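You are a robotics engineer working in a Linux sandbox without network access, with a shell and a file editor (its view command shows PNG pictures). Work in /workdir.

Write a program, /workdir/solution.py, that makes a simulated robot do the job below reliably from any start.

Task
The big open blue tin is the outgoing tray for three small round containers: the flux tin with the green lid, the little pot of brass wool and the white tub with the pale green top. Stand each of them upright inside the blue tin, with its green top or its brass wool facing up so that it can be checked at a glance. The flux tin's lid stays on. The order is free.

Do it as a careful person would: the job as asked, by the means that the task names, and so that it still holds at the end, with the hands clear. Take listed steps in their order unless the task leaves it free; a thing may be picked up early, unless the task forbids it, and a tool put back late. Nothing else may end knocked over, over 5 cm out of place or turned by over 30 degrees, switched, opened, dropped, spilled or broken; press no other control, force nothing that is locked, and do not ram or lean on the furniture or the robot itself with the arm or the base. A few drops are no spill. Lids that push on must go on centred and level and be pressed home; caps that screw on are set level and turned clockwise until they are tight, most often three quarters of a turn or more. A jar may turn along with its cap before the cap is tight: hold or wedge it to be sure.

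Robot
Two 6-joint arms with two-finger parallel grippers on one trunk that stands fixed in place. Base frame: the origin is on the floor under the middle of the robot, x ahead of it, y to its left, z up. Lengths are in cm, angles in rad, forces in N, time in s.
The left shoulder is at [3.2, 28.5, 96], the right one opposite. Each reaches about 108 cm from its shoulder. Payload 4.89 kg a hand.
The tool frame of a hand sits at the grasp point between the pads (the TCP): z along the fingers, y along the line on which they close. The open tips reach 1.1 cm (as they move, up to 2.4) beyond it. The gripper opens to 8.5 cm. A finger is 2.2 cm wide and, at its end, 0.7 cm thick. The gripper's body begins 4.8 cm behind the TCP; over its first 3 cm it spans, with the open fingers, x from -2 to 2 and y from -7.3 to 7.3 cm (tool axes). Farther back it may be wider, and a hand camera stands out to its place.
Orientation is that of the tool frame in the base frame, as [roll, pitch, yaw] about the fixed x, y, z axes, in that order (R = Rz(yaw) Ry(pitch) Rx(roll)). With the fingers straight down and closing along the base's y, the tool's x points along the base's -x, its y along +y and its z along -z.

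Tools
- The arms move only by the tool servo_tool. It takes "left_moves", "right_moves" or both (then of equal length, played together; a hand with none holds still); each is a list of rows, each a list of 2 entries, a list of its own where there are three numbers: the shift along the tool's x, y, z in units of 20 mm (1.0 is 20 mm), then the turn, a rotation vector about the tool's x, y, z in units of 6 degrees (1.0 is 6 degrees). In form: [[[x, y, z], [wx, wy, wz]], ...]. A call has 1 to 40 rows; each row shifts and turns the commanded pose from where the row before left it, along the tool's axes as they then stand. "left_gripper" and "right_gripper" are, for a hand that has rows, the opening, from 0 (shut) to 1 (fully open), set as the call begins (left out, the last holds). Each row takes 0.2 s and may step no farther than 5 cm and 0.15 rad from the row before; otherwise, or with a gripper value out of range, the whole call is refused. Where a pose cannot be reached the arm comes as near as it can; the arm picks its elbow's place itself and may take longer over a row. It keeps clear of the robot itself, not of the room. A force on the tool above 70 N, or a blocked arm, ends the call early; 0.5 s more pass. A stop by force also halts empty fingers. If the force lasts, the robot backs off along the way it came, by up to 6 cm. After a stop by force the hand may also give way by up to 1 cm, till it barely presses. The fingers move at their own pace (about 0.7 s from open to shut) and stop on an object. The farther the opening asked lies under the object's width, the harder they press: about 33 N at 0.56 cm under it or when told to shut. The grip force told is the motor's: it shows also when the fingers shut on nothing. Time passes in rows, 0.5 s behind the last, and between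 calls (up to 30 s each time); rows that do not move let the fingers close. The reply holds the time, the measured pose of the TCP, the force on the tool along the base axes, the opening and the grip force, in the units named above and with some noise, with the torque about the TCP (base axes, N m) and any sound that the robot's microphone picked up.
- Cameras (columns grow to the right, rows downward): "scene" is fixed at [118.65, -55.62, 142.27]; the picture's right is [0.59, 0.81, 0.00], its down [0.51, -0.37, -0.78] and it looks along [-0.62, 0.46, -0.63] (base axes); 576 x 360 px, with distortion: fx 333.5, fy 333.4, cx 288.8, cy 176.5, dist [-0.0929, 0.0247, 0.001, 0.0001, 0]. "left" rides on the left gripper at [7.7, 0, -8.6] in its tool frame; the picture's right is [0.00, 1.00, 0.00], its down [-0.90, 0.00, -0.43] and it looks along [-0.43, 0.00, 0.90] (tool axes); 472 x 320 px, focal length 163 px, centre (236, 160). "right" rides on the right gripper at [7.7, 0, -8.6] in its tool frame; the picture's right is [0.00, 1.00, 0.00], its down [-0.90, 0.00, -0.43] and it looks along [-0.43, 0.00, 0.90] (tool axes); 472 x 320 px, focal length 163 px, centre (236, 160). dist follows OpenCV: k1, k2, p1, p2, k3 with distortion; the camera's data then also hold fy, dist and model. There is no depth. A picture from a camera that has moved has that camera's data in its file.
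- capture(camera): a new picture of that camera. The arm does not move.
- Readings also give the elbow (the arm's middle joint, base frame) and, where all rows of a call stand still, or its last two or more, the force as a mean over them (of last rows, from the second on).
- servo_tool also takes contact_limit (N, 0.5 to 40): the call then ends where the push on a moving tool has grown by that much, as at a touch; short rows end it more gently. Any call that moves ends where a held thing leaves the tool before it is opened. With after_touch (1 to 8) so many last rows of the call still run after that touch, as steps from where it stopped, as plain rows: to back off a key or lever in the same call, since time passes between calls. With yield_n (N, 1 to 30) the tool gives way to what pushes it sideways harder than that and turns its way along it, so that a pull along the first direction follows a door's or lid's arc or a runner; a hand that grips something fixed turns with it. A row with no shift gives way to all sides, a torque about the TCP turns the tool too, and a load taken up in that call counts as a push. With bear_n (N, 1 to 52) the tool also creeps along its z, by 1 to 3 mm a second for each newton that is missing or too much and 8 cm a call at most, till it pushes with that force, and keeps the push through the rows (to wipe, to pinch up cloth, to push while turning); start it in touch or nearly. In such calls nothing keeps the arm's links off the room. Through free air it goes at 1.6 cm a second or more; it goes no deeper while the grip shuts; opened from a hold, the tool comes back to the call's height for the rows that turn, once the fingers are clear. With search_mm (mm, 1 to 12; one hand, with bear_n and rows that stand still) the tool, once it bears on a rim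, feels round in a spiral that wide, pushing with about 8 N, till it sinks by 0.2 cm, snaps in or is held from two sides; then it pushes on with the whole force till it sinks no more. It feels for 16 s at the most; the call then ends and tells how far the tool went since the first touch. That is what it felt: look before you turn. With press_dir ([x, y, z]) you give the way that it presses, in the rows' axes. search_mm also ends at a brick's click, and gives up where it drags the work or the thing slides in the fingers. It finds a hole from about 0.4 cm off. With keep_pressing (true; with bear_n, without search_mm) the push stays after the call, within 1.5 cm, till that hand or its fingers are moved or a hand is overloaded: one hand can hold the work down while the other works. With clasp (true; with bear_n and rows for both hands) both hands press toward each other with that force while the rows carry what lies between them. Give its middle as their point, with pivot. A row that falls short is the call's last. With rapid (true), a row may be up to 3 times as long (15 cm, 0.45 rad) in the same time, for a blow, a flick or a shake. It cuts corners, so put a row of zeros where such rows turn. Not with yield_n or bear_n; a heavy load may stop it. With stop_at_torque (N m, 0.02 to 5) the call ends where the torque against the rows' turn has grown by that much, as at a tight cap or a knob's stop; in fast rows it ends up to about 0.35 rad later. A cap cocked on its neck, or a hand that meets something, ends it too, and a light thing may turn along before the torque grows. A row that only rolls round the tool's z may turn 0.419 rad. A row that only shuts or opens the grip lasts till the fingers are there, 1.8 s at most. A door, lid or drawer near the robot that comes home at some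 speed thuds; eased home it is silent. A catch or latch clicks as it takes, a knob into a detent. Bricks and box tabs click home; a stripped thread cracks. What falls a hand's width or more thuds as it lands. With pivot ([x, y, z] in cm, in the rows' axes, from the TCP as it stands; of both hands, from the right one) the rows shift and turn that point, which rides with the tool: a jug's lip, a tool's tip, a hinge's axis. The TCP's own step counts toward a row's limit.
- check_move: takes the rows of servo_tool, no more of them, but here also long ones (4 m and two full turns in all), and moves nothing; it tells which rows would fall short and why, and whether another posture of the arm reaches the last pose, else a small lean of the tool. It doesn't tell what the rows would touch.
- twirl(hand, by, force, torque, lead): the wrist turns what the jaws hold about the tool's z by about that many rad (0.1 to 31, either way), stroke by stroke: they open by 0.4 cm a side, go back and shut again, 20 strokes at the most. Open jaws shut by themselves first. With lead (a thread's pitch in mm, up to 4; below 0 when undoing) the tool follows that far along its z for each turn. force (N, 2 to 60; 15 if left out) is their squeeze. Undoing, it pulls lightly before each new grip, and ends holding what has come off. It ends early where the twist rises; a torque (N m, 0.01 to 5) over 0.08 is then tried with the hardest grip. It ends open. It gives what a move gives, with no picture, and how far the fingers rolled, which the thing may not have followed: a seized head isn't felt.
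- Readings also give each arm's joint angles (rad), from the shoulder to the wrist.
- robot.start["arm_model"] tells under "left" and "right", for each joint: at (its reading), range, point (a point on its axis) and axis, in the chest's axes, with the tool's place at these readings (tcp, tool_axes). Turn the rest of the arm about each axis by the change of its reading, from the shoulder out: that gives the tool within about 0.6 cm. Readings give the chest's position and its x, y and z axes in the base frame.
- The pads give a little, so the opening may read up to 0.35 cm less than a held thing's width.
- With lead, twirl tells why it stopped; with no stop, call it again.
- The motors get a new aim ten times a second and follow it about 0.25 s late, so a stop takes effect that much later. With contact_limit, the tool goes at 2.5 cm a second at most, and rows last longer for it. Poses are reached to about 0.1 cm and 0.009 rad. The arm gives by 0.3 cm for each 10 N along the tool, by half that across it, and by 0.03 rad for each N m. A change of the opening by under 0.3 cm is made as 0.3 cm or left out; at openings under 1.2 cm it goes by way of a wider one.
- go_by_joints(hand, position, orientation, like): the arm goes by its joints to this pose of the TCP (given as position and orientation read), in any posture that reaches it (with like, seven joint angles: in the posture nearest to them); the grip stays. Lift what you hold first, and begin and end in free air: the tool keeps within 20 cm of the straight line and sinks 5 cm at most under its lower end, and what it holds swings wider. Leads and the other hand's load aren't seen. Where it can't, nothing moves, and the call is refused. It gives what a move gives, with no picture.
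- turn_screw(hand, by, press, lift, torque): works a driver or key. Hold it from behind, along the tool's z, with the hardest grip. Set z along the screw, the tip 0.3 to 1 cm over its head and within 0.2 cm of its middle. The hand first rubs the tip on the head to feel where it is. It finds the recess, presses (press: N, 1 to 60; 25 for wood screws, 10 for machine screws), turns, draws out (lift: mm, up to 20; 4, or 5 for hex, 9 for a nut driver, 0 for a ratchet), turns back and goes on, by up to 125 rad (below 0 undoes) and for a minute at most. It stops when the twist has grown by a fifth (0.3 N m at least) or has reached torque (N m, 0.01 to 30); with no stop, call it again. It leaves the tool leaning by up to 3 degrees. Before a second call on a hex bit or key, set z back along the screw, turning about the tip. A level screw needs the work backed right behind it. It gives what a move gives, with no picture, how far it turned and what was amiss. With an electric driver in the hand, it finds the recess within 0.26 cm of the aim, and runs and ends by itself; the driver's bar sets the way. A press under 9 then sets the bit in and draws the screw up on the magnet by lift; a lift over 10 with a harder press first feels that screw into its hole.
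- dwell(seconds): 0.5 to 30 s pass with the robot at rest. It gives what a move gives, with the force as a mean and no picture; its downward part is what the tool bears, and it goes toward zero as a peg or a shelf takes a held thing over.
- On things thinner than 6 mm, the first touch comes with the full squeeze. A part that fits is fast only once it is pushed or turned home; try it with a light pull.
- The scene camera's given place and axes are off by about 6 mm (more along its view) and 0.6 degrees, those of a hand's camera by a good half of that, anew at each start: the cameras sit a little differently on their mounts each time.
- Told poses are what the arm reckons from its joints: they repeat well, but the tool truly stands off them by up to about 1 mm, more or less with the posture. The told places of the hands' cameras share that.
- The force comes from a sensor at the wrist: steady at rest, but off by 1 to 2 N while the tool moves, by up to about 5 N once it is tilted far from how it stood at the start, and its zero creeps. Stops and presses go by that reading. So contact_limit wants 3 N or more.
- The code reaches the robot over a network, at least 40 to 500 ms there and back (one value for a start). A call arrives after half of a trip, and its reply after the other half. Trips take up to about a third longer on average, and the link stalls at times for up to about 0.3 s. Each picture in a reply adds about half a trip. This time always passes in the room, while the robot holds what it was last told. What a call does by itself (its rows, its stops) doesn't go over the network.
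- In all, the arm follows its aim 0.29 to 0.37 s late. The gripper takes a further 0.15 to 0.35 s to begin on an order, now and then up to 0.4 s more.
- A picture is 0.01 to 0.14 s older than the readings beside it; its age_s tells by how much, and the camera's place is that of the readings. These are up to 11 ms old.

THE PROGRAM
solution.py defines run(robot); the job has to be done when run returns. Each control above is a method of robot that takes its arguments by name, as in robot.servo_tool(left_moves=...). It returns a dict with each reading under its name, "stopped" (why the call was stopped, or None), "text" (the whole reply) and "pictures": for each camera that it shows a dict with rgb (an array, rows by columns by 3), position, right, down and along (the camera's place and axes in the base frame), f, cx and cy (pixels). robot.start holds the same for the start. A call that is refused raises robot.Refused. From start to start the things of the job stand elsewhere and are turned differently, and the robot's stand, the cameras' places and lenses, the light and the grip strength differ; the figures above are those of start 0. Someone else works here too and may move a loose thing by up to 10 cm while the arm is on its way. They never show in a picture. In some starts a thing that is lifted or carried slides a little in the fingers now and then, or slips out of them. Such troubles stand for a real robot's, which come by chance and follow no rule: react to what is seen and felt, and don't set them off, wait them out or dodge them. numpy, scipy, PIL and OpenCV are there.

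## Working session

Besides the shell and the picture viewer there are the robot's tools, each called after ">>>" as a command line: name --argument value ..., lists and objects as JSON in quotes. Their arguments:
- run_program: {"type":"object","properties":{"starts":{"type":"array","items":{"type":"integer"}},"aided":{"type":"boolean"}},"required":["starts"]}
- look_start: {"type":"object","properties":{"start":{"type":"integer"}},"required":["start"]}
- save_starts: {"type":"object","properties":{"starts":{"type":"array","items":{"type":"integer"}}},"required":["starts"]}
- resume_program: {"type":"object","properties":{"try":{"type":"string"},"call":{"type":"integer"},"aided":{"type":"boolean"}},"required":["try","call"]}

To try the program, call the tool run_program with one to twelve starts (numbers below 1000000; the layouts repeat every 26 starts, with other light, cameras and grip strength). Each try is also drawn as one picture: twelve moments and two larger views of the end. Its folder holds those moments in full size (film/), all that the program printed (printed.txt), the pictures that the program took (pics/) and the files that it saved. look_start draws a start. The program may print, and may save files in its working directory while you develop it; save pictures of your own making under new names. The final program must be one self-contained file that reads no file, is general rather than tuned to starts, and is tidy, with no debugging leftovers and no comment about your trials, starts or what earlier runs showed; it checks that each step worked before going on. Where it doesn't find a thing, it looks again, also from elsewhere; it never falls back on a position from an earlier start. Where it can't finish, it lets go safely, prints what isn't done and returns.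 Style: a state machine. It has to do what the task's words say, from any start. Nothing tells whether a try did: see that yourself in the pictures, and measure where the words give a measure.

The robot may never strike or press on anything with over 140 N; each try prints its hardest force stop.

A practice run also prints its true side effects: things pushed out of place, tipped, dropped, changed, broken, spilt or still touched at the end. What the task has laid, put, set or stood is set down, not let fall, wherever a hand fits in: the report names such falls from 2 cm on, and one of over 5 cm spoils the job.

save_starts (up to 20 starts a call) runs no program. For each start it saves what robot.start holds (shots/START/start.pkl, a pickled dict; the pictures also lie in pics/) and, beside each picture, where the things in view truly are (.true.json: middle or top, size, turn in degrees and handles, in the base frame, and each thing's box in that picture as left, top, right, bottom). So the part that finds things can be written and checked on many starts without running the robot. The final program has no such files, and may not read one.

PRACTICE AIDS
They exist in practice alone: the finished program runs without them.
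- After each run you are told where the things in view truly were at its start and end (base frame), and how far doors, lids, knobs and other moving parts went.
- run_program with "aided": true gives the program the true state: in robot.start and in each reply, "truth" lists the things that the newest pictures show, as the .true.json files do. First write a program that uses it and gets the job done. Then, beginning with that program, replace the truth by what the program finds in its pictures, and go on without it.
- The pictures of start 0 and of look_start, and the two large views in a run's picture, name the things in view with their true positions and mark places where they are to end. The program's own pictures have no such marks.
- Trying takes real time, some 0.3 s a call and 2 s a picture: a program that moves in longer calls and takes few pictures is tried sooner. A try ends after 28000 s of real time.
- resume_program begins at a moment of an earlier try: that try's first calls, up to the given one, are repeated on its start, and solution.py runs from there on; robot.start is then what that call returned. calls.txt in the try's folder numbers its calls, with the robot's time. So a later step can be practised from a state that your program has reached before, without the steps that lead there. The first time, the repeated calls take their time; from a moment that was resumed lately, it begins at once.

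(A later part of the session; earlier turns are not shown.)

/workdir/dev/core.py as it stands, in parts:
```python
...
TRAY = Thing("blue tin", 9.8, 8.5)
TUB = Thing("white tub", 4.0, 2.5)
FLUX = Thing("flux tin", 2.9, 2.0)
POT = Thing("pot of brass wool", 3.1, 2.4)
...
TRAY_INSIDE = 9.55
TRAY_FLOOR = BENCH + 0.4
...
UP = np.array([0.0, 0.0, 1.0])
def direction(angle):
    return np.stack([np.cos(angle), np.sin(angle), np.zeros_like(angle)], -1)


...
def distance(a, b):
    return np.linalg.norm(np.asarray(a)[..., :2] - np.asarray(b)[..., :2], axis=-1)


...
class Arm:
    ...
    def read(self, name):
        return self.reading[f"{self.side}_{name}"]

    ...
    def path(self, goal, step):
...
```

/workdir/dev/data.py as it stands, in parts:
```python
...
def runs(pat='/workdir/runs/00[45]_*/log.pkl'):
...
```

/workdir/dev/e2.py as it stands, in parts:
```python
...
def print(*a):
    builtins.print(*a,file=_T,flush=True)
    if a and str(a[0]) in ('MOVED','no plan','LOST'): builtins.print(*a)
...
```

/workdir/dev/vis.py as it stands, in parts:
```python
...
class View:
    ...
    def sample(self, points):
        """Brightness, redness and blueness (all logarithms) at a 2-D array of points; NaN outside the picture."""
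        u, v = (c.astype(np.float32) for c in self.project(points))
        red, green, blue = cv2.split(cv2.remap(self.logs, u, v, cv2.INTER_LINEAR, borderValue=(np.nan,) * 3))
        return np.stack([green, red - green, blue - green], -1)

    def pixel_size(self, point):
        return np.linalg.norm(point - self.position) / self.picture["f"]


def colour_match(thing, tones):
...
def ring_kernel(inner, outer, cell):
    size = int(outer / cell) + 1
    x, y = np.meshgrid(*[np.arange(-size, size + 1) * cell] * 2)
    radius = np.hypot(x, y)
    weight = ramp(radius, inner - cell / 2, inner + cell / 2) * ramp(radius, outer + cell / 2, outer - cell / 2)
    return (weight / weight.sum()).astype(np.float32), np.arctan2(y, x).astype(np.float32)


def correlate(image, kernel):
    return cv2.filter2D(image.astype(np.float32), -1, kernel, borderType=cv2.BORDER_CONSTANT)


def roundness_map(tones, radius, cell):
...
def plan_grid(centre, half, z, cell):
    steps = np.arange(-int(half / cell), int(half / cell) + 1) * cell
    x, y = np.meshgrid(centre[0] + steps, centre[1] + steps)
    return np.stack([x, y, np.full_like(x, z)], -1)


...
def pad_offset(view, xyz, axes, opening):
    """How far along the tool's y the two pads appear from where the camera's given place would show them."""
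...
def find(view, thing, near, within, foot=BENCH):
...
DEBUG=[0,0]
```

View /workdir/v/m1.png

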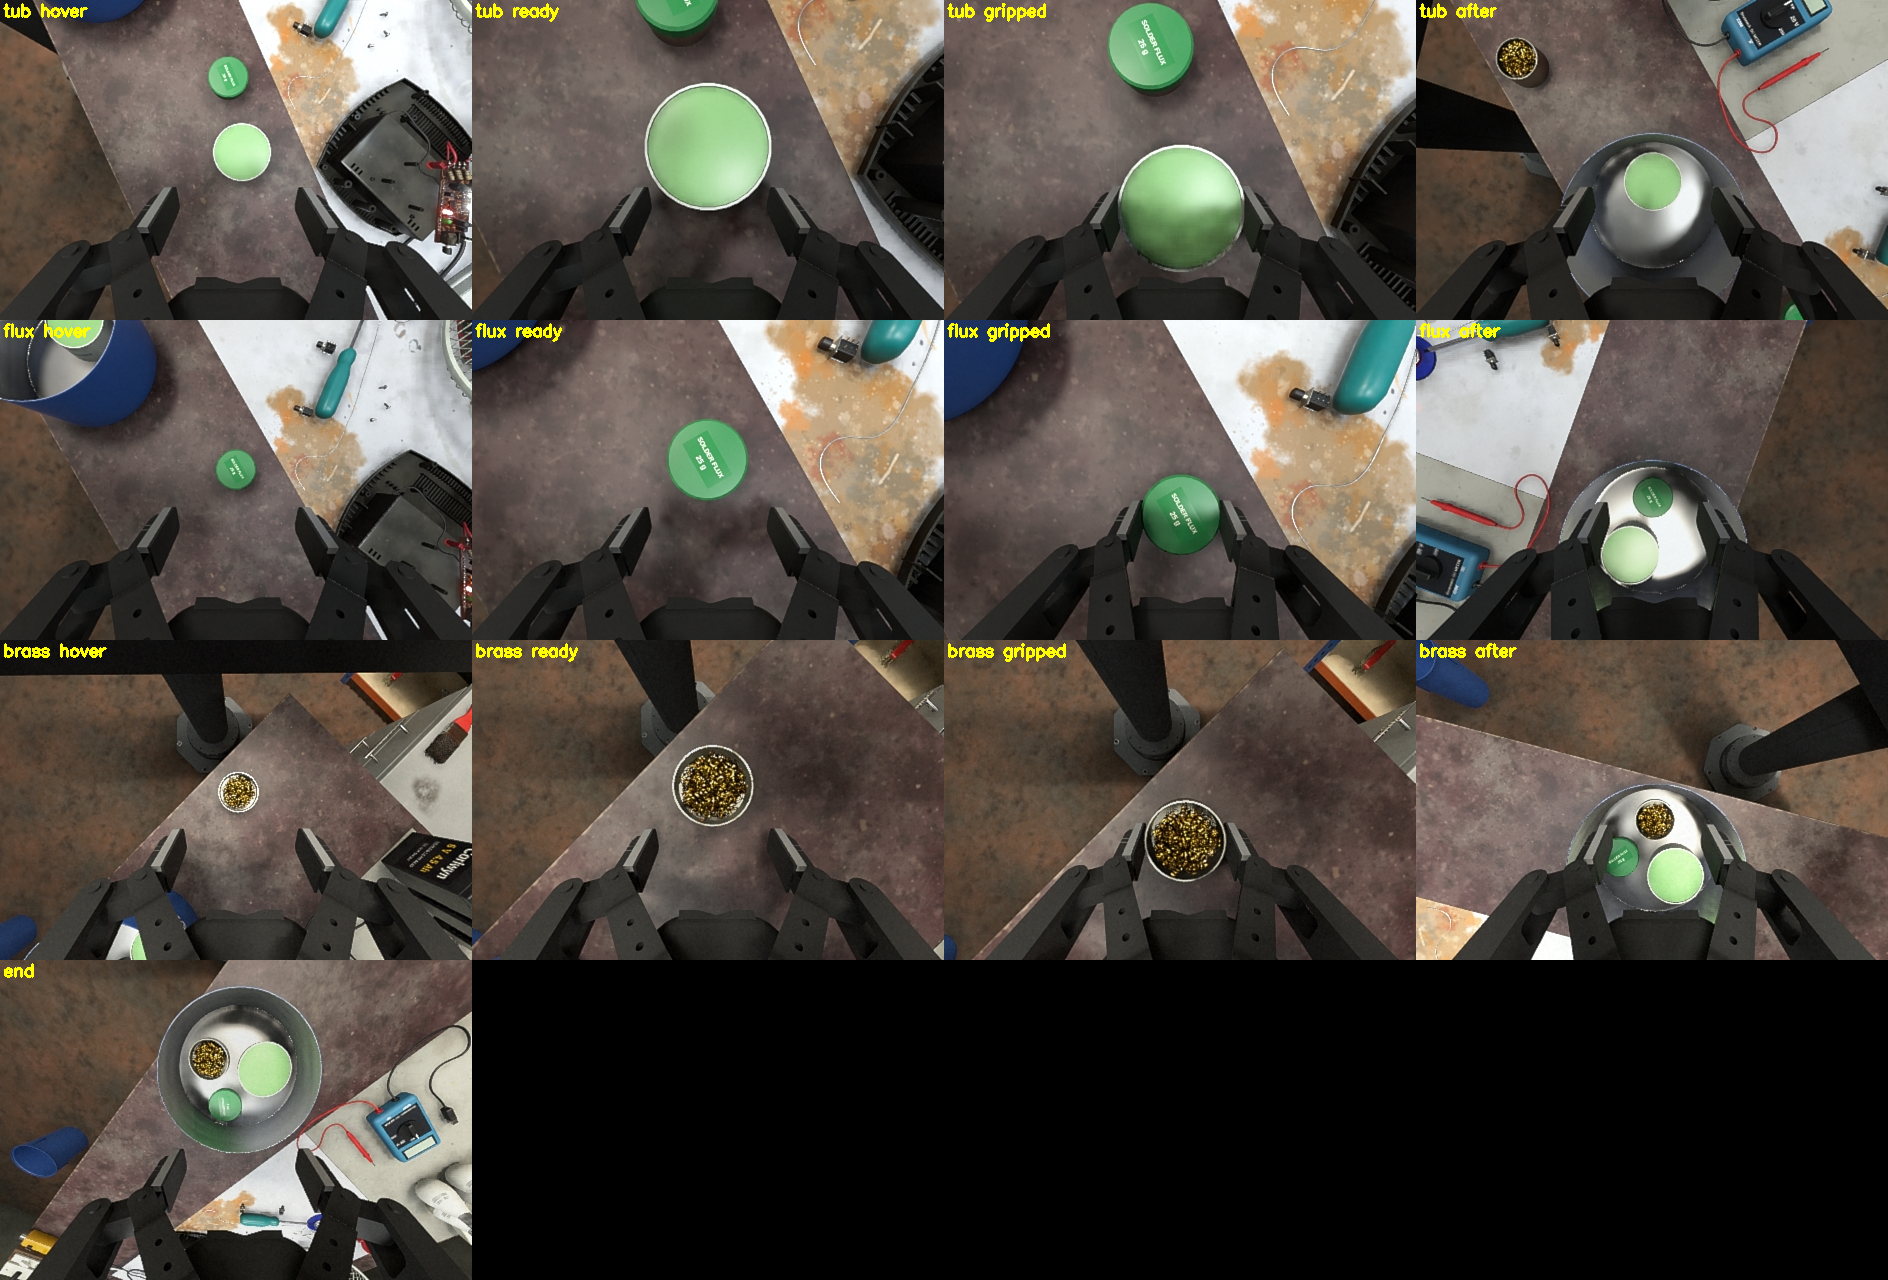

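```bash
cd /workdir && cat /tmp/p.py; python3 /tmp/p.py | head -30; cat /tmp/t.py
```

```text
import sys; sys.path[:0]=['/workdir/dev','/workdir']
from data import *
exec(open('/workdir/dev/core.py').read()+open('/workdir/dev/vis.py').read())
np.set_printoptions(precision=2,suppress=True,linewidth=200)
TH={'tub':TUB,'flux':FLUX,'pot':POT,'tray':TRAY}
C={}
for d in runs():
    w=d['tag'].split()
    if d['cam']=='scene' or len(w)<2 or w[1] not in('hover','ready'): continue
    v=View(d['pic']); k={'tub':'tub','flux':'flux','brass':'pot'}[w[0]]
    xy,z,tilt=d['true'][k]; s=find(v,TH[k],xy,3,z); e=np.append(s.xy-xy,0)@d['frame'][1][:,1]
    o=pad_offset(v,*d['frame'],d['width'])
    C.setdefault((d['run'],d['cam']),[]).append((np.mean(o),(o[1]-o[0])/2,min(DEBUG[-2:]),e if w[1]=='ready' and s.outline>.7 else np.nan))
for k,v in C.items():
    v=np.array(v); print(k,'pad',v[:6,0],'half',v[:4,1],'str',v[:,2].min().round(3),'err',v[1:6:2,3])
('004_start0', 'right') pad [0.07 0.05 0.06 0.09] half [0.11 0.11 0.12 0.13] str 0.064 err [0.1  0.05]
('004_start0', 'left') pad [ 0.42 -0.16] half [-0.14 -0.7 ] str 0.034 err [nan]
('004_start11', 'right') pad [0.13 0.11 0.14 0.11] half [-0.09 -0.11 -0.1  -0.09] str 0.101 err [0.01 0.01]
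('004_start11', 'left') pad [-0.3  -0.3  -0.31 -0.33] half [-0.1  -0.12 -0.11 -0.13] str 0.015 err [nan nan]
('005_start1', 'right') pad [-0.22 -0.21 -0.21 -0.22 -0.17 -0.22] half [-0.08 -0.09 -0.09 -0.12] str 0.026 err [-0.11 -0.17 -0.23]
('005_start1', 'left') pad [0.16 0.15 0.15 0.14 0.17 0.12] half [0.1  0.09 0.11 0.12] str 0.039 err [nan nan nan]
('005_start15', 'right') pad [0.17 0.14 0.09 0.08] half [0.03 0.04 0.01 0.02] str 0.086 err [0.21 0.12]
('005_start15', 'left') pad [ 0.02 -0.03] half [0.12 0.13] str 0.041 err [nan]
('005_start17', 'right') pad [-0.09 -0.44 -0.09 -0.37 -0.08 -0.1 ] half [-0.01 -0.38 -0.05 -0.31] str 0.017 err [-0.08 -0.1  -0.12]
('005_start17', 'left') pad [0.44 0.47] half [0.02 0.01] str 0.088 err [0.42]
('005_start2', 'right') pad [-0.12 -0.1  -0.14 -0.17] half [0.06 0.02 0.04 0.03] str 0.056 err [-0.11 -0.11]
('005_start2', 'left') pad [-0.04 -0.07] half [0.24 0.21] str 0.032 err [-0.01]
('005_start21', 'right') pad [-0.03  0.   -0.03 -0.03 -0.03 -0.04] half [0.19 0.2  0.19 0.19] str 0.073 err [-0.11 -0.   -0.01]
('005_start21', 'left') pad [-0.16 -0.2 ] half [0.04 0.04] str 0.031 err [nan]
('005_start22', 'right') pad [ 0.01 -0.02  0.02 -0.18  0.   -0.44] half [-0.05 -0.08 -0.08 -0.22] str 0.008 err [  nan -0.04 -0.03]
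('005_start22', 'left') pad [ 0.03 -0.31] half [ 0.07 -0.29] str 0.024 err [nan]
('005_start24', 'right') pad [-0.08 -0.36 -0.12 -0.52 -0.09 -0.09] half [ 0.12 -0.14  0.14 -0.28] str 0.011 err [  nan -0.11 -0.09]
('005_start24', 'left') pad [-0.09 -0.07 -0.05 -0.03 -0.02 -0.06] half [-0.01  0.03  0.05  0.03] str 0.092 err [-0.04  0.02   nan]
('005_start4', 'right') pad [ 0.31  0.29  0.29 -0.34  0.3   0.27] half [ 0.17  0.15  0.17 -0.42] str 0.015 err [ nan 0.38 0.28]
('005_start4', 'left') pad [0.06 0.03] half [-0.04 -0.03] str 0.037 err [0.11]
('005_start7', 'right') pad [0.22 0.14 0.21 0.15 0.25 0.22] half [0.16 0.16 0.15 0.17] str 0.125 err [0.15 0.12 0.2 ]
('005_start7', 'left') pad [0.19 0.16 0.06 0.15] half [ 0.01  0.02 -0.08  0.01] str 0.019 err [ nan 0.23]
('005_start9', 'right') pad [-0.28 -0.24 -0.22 -0.25] half [0.04 0.02 0.04 0.01] str 0.094 err [-0.18 -0.14]
('005_start9', 'left') pad [-0.43 -0.47] half [-0.09 -0.09] str 0.042 err [nan]
import pickle,json,time
exec(open('/workdir/dev/core.py').read())
NAMES={'tub of degreasing paste':TUB,'brass wool tip cleaner':POT,'flux tin':FLUX,'flux tin lid':FLUX,'spares tin':TRAY}
class Rb: pass
for s in (0,4,7,11,17,21):
    r=Rb(); r.start=pickle.load(open(f'/workdir/shots/{s}/start.pkl','rb'))
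    places={NAMES[t['name']]:np.array(t['centre'][:2]) for t in json.load(open(f'/workdir/shots/{s}/pics/000_scene.true.json'))['things'] if t['name'] in NAMES}
    arms=[Arm(r,'left'),Arm(r,'right')]
    if s==0: print([{k:v for k,v in a.__dict__.items() if k not in('robot','reading')} for a in arms])
    placed=[]
    for th in CONTAINERS:
        t=time.time(); arm,g,gap=plan_grasp(arms,th,places)
        print(s,th.name,arm.side,g.xyz.round(1),np.degrees(g.heading),np.degrees(g.lean).round(),gap.round(1),arm.posture(g)[0].round(1),end='')
        seat,spot=plan_seat(arms,arm,th,g.lean,places,placed); places[th]=spot; placed.append(th)
print(time.time()-t)
```

```bash
cd /workdir && cat > /tmp/pf.py <<'E'
import sys; sys.path[:0]=['/workdir/dev','/workdir']
from data import *
exec(open('/workdir/dev/core.py').read()+open('/workdir/dev/vis.py').read())
np.set_printoptions(precision=2,suppress=True,linewidth=200)
TH={'tub':TUB,'flux':FLUX,'pot':POT,'tray':TRAY}
def mk(sa,sr,se,bias,w0):
  def fit(view, centre, radius):
    pixel = view.pixel_size(centre)
    angles = np.arange(240) * 2 * np.pi / 240
    terms = np.column_stack([np.cos(angles), np.sin(angles), np.ones_like(angles)])
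    for window in (max(w0 * radius, 2.5 * pixel), 2.5 * pixel, 2.5 * pixel):
        offsets = np.arange(-window - 2 * pixel, window + 2 * pixel, pixel / 4)
        tones = view.sample(centre + direction(angles)[:, None] * (radius + offsets)[:, None])
        tones = gaussian_filter(tones * (1, 2, 2), (sa, sr, 0), mode=("wrap", "nearest", "nearest"))
        edge = np.nan_to_num(np.linalg.norm(np.gradient(tones, axis=1), axis=-1)) * 4
        edge = gaussian_filter(edge, (0, se))
        if bias: 
            outside=np.maximum.accumulate(edge[:,::-1],axis=1)[:,::-1]
            outside=np.pad(outside[:,7:],((0,0),(0,7)),mode='edge')
            e2=(edge-bias*outside)[:,8:-8]
        else: e2=edge[:,8:-8]
        edge=edge[:, 8:-8]
        peak = e2.argmax(1)
        found = offsets[8:-8][peak]
        clear = (edge.max(1) > 0.03) & (peak > 0) & (peak < edge.shape[1] - 1)
        fit = np.zeros(3)
        for scale in (3.0, 2.0, 1.5, 1.0, 1.0):
            weight = clear / (1 + ((found - terms @ fit) / (scale * pixel)) ** 2) ** 2
            fit = np.linalg.solve((terms.T * weight) @ terms + np.eye(3), (terms.T * weight) @ found)
        centre, radius = centre + (fit[0], fit[1], 0), radius + fit[2]
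    return centre, radius, np.mean(clear & (abs(found - terms @ fit) < max(0.8 * pixel, 0.12)))
  return fit
cases=[]
for d in runs():
    if d['cam']=='scene': continue
    w=d['tag'].split(); own={'tub':'tub','flux':'flux','brass':'pot'}.get(w[0]); todo=[]
    if own and w[1] in('hover','ready','after','gripped'): todo.append((own,w[1]))
    if own and w[1] in('tray','after'): todo.append(('tray','x'))
    if d['tag']=='end': todo=[(k,'end') for k in TH]
    for k,tag in todo:
        xy,z,tilt=d['true'][k]
        if tilt>5 or tag=='ready' and distance(xy,d['frame'][0])>5.2: continue
        cases.append((d,k,xy,z))
for name,f in [('none',lambda v,c,r:(c,r,1))]+[(a,mk(*a)) for a in [(3,1,3,0,.1),(6,1,1,0,.1),(8,1,.5,0,.1),(6,1,1,1,.1),(6,1,1,2,.1),(4,1,1,1.5,.1),(6,1,2,1.5,.1),(6,1,1,0,.05)]]:
    fit_circle=f; S={}
    for d,k,xy,z in cases:
        s=find(View(d['pic']),TH[k],xy+(.53,-.27),2,z); e=np.append(s.xy-xy,0); R=d['frame'][1]; ex=np.cross(R[:,1],-UP)
        S.setdefault(k,[]).append([e@ex,e@R[:,1],DEBUG[0],s.outline])
    print(name,' | '.join(f"{k} {np.sqrt((np.array(v)[:,:2]**2).mean(0))} r{np.mean(np.array(v)[:,2]):.2f}±{np.std(np.array(v)[:,2]):.2f} o{np.percentile(np.array(v)[:,3],[0,50])}" for k,v in sorted(S.items())))
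E
python3 /tmp/pf.py
```

```text
none flux [0.18 0.19] r2.90±0.00 o[1. 1.] | pot [0.29 0.33] r3.10±0.00 o[1. 1.] | tray [0.23 0.24] r9.80±0.00 o[1. 1.] | tub [0.16 0.19] r4.00±0.00 o[1. 1.]
(3, 1, 3, 0, 0.1) flux [0.16 0.19] r2.85±0.07 o[0.89 1.  ] | pot [0.27 0.31] r2.87±0.14 o[0.   0.54] | tray [0.18 0.23] r9.77±0.17 o[0.31 0.8 ] | tub [0.17 0.21] r3.99±0.09 o[0.62 0.96]
(6, 1, 1, 0, 0.1) flux [0.17 0.19] r2.85±0.07 o[0.72 1.  ] | pot [0.23 0.29] r2.84±0.14 o[0.18 0.67] | tray [0.18 0.23] r9.76±0.17 o[0.2  0.82] | tub [0.17 0.2 ] r4.01±0.09 o[0.61 0.93]
(8, 1, 0.5, 0, 0.1) flux [0.17 0.19] r2.85±0.07 o[0.75 1.  ] | pot [0.23 0.29] r2.83±0.14 o[0.18 0.71] | tray [0.17 0.23] r9.76±0.17 o[0.15 0.82] | tub [0.17 0.21] r4.01±0.09 o[0.62 0.94]
(6, 1, 1, 1, 0.1) flux [0.16 0.19] r2.89±0.07 o[0.82 1.  ] | pot [0.26 0.32] r2.95±0.10 o[0.42 0.79] | tray [0.17 0.23] r9.81±0.18 o[0.21 0.9 ] | tub [0.15 0.2 ] r4.05±0.09 o[0.61 1.  ]
(6, 1, 1, 2, 0.1) flux [0.16 0.19] r2.91±0.08 o[0.75 1.  ] | pot [0.24 0.32] r2.97±0.10 o[0.4  0.88] | tray [0.16 0.23] r9.82±0.18 o[0.2 0.9] | tub [0.15 0.2 ] r4.06±0.08 o[0.65 1.  ]
(4, 1, 1, 1.5, 0.1) flux [0.16 0.19] r2.90±0.08 o[0.75 1.  ] | pot [0.26 0.33] r2.97±0.10 o[0.4  0.83] | tray [0.17 0.23] r9.82±0.18 o[0.25 0.87] | tub [0.15 0.2 ] r4.06±0.08 o[0.59 1.  ]
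(6, 1, 2, 1.5, 0.1) flux [0.16 0.19] r2.91±0.08 o[0.76 1.  ] | pot [0.27 0.32] r2.97±0.10 o[0.38 0.87] | tray [0.16 0.23] r9.83±0.18 o[0.2 0.9] | tub [0.15 0.2 ] r4.06±0.09 o[0.6 1. ]
(6, 1, 1, 0, 0.05) flux [0.17 0.19] r2.85±0.07 o[0.73 1.  ] | pot [0.24 0.3 ] r2.86±0.15 o[0.18 0.63] | tray [0.19 0.23] r9.76±0.16 o[0.2  0.79] | tub [0.17 0.2 ] r4.01±0.08 o[0.62 0.91]
```

```bash
cd /workdir && cat > /tmp/pg.py <<'E'
import sys; sys.path[:0]=['/workdir/dev','/workdir']
from data import *
exec(open('/workdir/dev/core.py').read()+open('/workdir/dev/vis.py').read())
np.set_printoptions(precision=2,suppress=True,linewidth=200)
TH={'tub':TUB,'flux':FLUX,'pot':POT,'tray':TRAY}
def find2(view, thing, near, within, foot, scales):
    top = foot + thing.height
    cell = float(np.clip(view.pixel_size(np.append(near, top)), 0.07, 0.3))
    grid = plan_grid(near, within + thing.radius + 2, top, cell)
    tones = view.sample(grid)
    R=np.array([roundness_map(tones, thing.radius*s, cell) for s in scales])
    roundness = cv2.GaussianBlur(R.max(0),(0,0),0.7)
    match = colour_match(thing, cv2.GaussianBlur(tones, (0, 0), 0.15 / cell))
    colour = correlate(match, ring_kernel(-1, thing.radius - 0.5, cell)[0])
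    colour -= 0.7 * correlate(match, ring_kernel(thing.radius + 0.3, thing.radius + 1.5, cell)[0])
    if thing is TRAY: colour*=0
    score = np.where(distance(grid, near) <= within, roundness * (0.3 + np.maximum(colour, 0)), -1)
    best = np.unravel_index(score.argmax(), score.shape)
    return grid[best][:2],roundness[best]
D=list(runs()); pads={}
for d in D:
    if d['cam']!='scene' and d['width']>8.3:
        o=pad_offset(View(d['pic']),*d['frame'],d['width'])
        if min(DEBUG[-2:])>0.04: pads.setdefault((d['run'],d['cam']),[]).append(np.mean(o))
S={}
for d in D:
    if d['cam']=='scene': continue
    w=d['tag'].split(); own={'tub':'tub','flux':'flux','brass':'pot'}.get(w[0]); todo=[]
    if own and w[1] in('hover','ready','after','gripped'): todo.append((own,w[1]))
    if own and w[1] in('tray','after'): todo.append(('tray',w[1]))
    for k,tag in todo:
        xy,z,tilt=d['true'][k]
        if tilt>5 or tag=='ready' and distance(xy,d['frame'][0])>5.2: continue
        v=View(d['pic']); R=d['frame'][1]; v.position=v.position-R[:,1]*np.median(pads.get((d['run'],d['cam']),[0])); ex=np.cross(R[:,1],-UP)
        row=[]
        for p,r in ((find(v,TH[k],xy+(.53,-.27),2,z).xy,0),find2(v,TH[k],xy+(.53,-.27),2,z,[1]),find2(v,TH[k],xy+(.53,-.27),2,z,[.96,.98,1,1.02,1.04])):
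            e=np.append(p-xy,0); row+=[e@ex,e@R[:,1]]
        S.setdefault((k,tag),[]).append(row+[r])
for k,v in sorted(S.items()):
    v=np.array(v); print(f'{str(k):22s}',np.sqrt((v[:,:6]**2).mean(0)),abs(v[:,:6]).max(0),np.percentile(v[:,6],[0,10,50]))
E
python3 /tmp/pg.py
```

```text
('flux', 'after')      [0.16 0.09 0.2  0.11 0.2  0.11] [0.32 0.17 0.31 0.19 0.31 0.19] [0.82 0.83 0.93]
('flux', 'gripped')    [0.17 0.06 0.18 0.07 0.18 0.08] [0.27 0.13 0.32 0.15 0.29 0.17] [0.91 0.91 0.93]
('flux', 'hover')      [0.12 0.06 0.14 0.07 0.14 0.07] [0.23 0.16 0.29 0.16 0.29 0.16] [0.94 0.95 0.96]
('flux', 'ready')      [0.15 0.05 0.16 0.06 0.14 0.05] [0.23 0.12 0.25 0.13 0.23 0.14] [0.95 0.96 0.97]
('pot', 'after')       [0.33 0.13 0.22 0.19 0.22 0.13] [0.53 0.32 0.38 0.32 0.5  0.26] [0.64 0.64 0.7 ]
('pot', 'gripped')     [0.22 0.17 0.25 0.12 0.23 0.1 ] [0.41 0.45 0.47 0.23 0.54 0.27] [0.44 0.48 0.76]
('pot', 'hover')       [0.23 0.08 0.16 0.09 0.16 0.09] [0.52 0.16 0.25 0.15 0.25 0.15] [0.67 0.72 0.8 ]
('pot', 'ready')       [0.26 0.17 0.23 0.22 0.22 0.11] [0.63 0.49 0.53 0.49 0.53 0.29] [0.38 0.44 0.86]
('tray', 'after')      [0.14 0.09 0.19 0.11 0.21 0.1 ] [0.32 0.18 0.46 0.23 0.57 0.21] [0.32 0.38 0.8 ]
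('tray', 'tray')       [0.21 0.1  0.24 0.14 0.16 0.11] [0.54 0.18 0.57 0.38 0.34 0.24] [0.37 0.47 0.6 ]
('tub', 'after')       [0.16 0.08 0.14 0.08 0.14 0.11] [0.37 0.18 0.29 0.14 0.24 0.26] [0.88 0.9  0.93]
('tub', 'gripped')     [0.17 0.06 0.14 0.06 0.16 0.05] [0.41 0.16 0.33 0.15 0.33 0.14] [0.86 0.87 0.92]
('tub', 'hover')       [0.12 0.07 0.13 0.07 0.13 0.06] [0.26 0.11 0.24 0.15 0.24 0.15] [0.89 0.91 0.95]
('tub', 'ready')       [0.17 0.07 0.15 0.07 0.16 0.08] [0.32 0.15 0.28 0.14 0.28 0.21] [0.61 0.83 0.94]
```

```bash
cd /workdir && cat > /tmp/fp.py <<'E'
import sys; sys.path[:0]=['/workdir/dev','/workdir']
from data import *
exec(open('/workdir/dev/core.py').read()+open('/workdir/dev/vis.py').read())
np.set_printoptions(precision=2,suppress=True,linewidth=200)
TH={'tub':TUB,'flux':FLUX,'pot':POT,'tray':TRAY}
def maps(view, thing, near, within, foot):
    top = foot + thing.height
    cell = float(np.clip(view.pixel_size(np.append(near, top)), 0.08, 0.3))
    grid = plan_grid(near, within + thing.radius + 2, top, cell)
    tones = view.sample(grid)
    roundness = np.max([roundness_map(tones, thing.radius*s, cell) for s in (.97,1,1.03)],0)
    if thing is TRAY:
        colour=np.max([roundness_map(view.sample(grid*(1,1,0)+UP*TRAY_FLOOR), TRAY_INSIDE*s, cell) for s in (.97,1,1.03)],0)
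        colour=cv2.dilate(colour,np.ones((5,5)))
    else:
        match = colour_match(thing, cv2.GaussianBlur(tones, (0, 0), 0.15 / cell))
        colour = correlate(match, ring_kernel(-1, thing.radius - 0.5, cell)[0])
        colour -= 0.7 * correlate(match, ring_kernel(thing.radius + 0.3, thing.radius + 1.5, cell)[0])
    return grid,roundness,colour
F={};T={}
for d in runs():
    if d['cam']=='scene' or d['tag'].split()[-1] not in('hover','after','end','tray'): continue
    v=View(d['pic'])
    for k,th in TH.items():
        if k not in d['true']: continue
        xy,z,tilt=d['true'][k]
        if z>77 or tilt>5: continue
        near=v.position[:2]+direction(np.arctan2(d['frame'][1][0,1],-d['frame'][1][1,1]))[:2]*6
        g,r,c=maps(v,th,near,18,z); sc=np.where(distance(g,near)<18,np.maximum(r,0)*np.maximum(c,0),0)
        far=distance(g,xy)>2.0
        i=np.unravel_index(np.where(far,sc,-1).argmax(),sc.shape); F.setdefault(k,[]).append((round(float(sc[i]),2),round(float(r[i]),2),round(float(c[i]),2),d['run'],d['tag'],{n:round(float(distance(g[i],t[0])),1) for n,t in d['true'].items() if distance(g[i],t[0])<11}))
        if distance(xy,near)<12:
            i=np.unravel_index(np.where(~far,sc,-1).argmax(),sc.shape); T.setdefault(k,[]).append((round(float(sc[i]),2),round(float(r[i]),2),round(float(c[i]),2),d['run'],d['tag']))
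for k in TH:
    print(k,'false'); [print('  ',x) for x in sorted(F[k],key=lambda x:-x[0])[:5]]
    print(k,'true',len(T[k]),np.percentile([x[0] for x in T[k]],[10,50])); [print('  ',x) for x in sorted(T[k])[:8]]
E
time python3 /tmp/fp.py
```

```text
tub false
   (0.28, 0.51, 0.54, '005_start22', 'end', {'flux': 1.4, 'tray': 4.7, 'pot': 6.2, 'tub': 8.4})
   (0.25, 0.48, 0.51, '005_start2', 'brass after', {'tray': 4.2, 'pot': 6.8, 'tub': 7.7, 'flux': 1.2})
   (0.25, 0.43, 0.57, '005_start4', 'flux after', {'flux': 0.9, 'tray': 5.5, 'tub': 9.1})
   (0.24, 0.48, 0.51, '004_start11', 'end', {'flux': 1.2, 'tray': 5.0, 'pot': 6.9, 'tub': 9.4})
   (0.24, 0.5, 0.47, '005_start2', 'flux after', {'tray': 4.9, 'tub': 7.6, 'flux': 1.2})
tub true 77 [0.38 0.89]
   (0.0, 0.33, 0.01, '005_start7', 'brass tray')
   (0.26, 0.42, 0.62, '005_start22', 'brass tray')
   (0.28, 0.44, 0.63, '005_start24', 'brass tray')
   (0.28, 0.44, 0.64, '005_start9', 'brass tray')
   (0.28, 0.53, 0.52, '005_start1', 'brass tray')
   (0.34, 0.51, 0.67, '005_start15', 'brass tray')
   (0.37, 0.75, 0.5, '005_start9', 'end')
   (0.38, 0.5, 0.75, '005_start4', 'brass tray')
flux false
   (0.5, 0.58, 0.87, '005_start1', 'tub hover', {'flux': 2.0})
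   (0.43, 0.52, 0.82, '005_start1', 'tub hover', {'flux': 2.0})
   (0.35, 0.49, 0.71, '005_start17', 'brass hover', {'flux': 2.0, 'tray': 6.2, 'tub': 8.5})
   (0.32, 0.4, 0.79, '005_start22', 'tub hover', {'flux': 2.0})
   (0.3, 0.43, 0.71, '005_start17', 'brass tray', {'flux': 8.3, 'tray': 3.5, 'pot': 5.4, 'tub': 1.4})
flux true 47 [0.85 0.94]
   (0.7, 0.87, 0.8, '005_start9', 'flux after')
   (0.7, 0.87, 0.81, '005_start15', 'flux after')
   (0.83, 0.92, 0.9, '005_start4', 'flux after')
   (0.84, 0.93, 0.91, '005_start2', 'brass tray')
   (0.84, 0.95, 0.89, '005_start17', 'flux after')
   (0.85, 0.95, 0.89, '005_start2', 'flux after')
   (0.86, 0.94, 0.92, '005_start2', 'brass after')
   (0.89, 0.9, 1.0, '004_start11', 'brass hover')
pot false
   (0.17, 0.37, 0.46, '004_start0', 'end', {'flux': 6.2, 'tray': 3.0, 'pot': 2.0, 'tub': 6.6})
   (0.17, 0.37, 0.45, '005_start15', 'end', {'flux': 7.3, 'tray': 6.3, 'pot': 2.0, 'tub': 10.2})
   (0.14, 0.3, 0.48, '004_start11', 'brass after', {'flux': 9.0, 'tray': 5.3, 'pot': 2.1, 'tub': 7.8})
   (0.14, 0.45, 0.31, '005_start22', 'tub tray', {'pot': 2.0})
   (0.13, 0.33, 0.4, '004_start0', 'brass after', {'flux': 9.0, 'tray': 5.2, 'pot': 2.0, 'tub': 7.8})
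pot true 33 [0.48 0.54]
   (0.4, 0.66, 0.6, '005_start9', 'brass after')
   (0.4, 0.85, 0.47, '005_start9', 'brass hover')
   (0.46, 0.64, 0.71, '004_start0', 'brass after')
   (0.48, 0.71, 0.68, '005_start4', 'brass after')
   (0.48, 0.8, 0.6, '004_start0', 'brass hover')
   (0.49, 0.73, 0.68, '004_start11', 'end')
   (0.49, 0.81, 0.61, '005_start1', 'brass hover')
   (0.5, 0.67, 0.74, '004_start11', 'brass hover')
tray false
   (0.15, 0.19, 0.76, '005_start4', 'tub tray', {'tub': 5.1})
   (0.14, 0.33, 0.42, '004_start0', 'end', {'flux': 4.1, 'tray': 2.0, 'pot': 6.7, 'tub': 4.3})
   (0.14, 0.19, 0.77, '005_start21', 'tub tray', {'tub': 4.9})
   (0.13, 0.19, 0.69, '005_start24', 'tub tray', {'tub': 5.1})
   (0.12, 0.32, 0.38, '005_start21', 'tub after', {'tray': 2.0, 'tub': 2.5})
tray true 72 [0.18 0.42]
   (0.12, 0.34, 0.35, '004_start11', 'tub after')
   (0.14, 0.52, 0.28, '005_start24', 'tub tray')
   (0.14, 0.58, 0.24, '005_start1', 'flux tray')
   (0.15, 0.54, 0.28, '005_start15', 'tub tray')
   (0.15, 0.58, 0.26, '005_start22', 'flux tray')
   (0.15, 0.61, 0.24, '005_start4', 'tub tray')
   (0.18, 0.6, 0.31, '005_start4', 'brass tray')
   (0.18, 0.61, 0.29, '005_start7', 'tub tray')
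real	1m0.949s
user	0m57.474s
sys	0m4.610s
```

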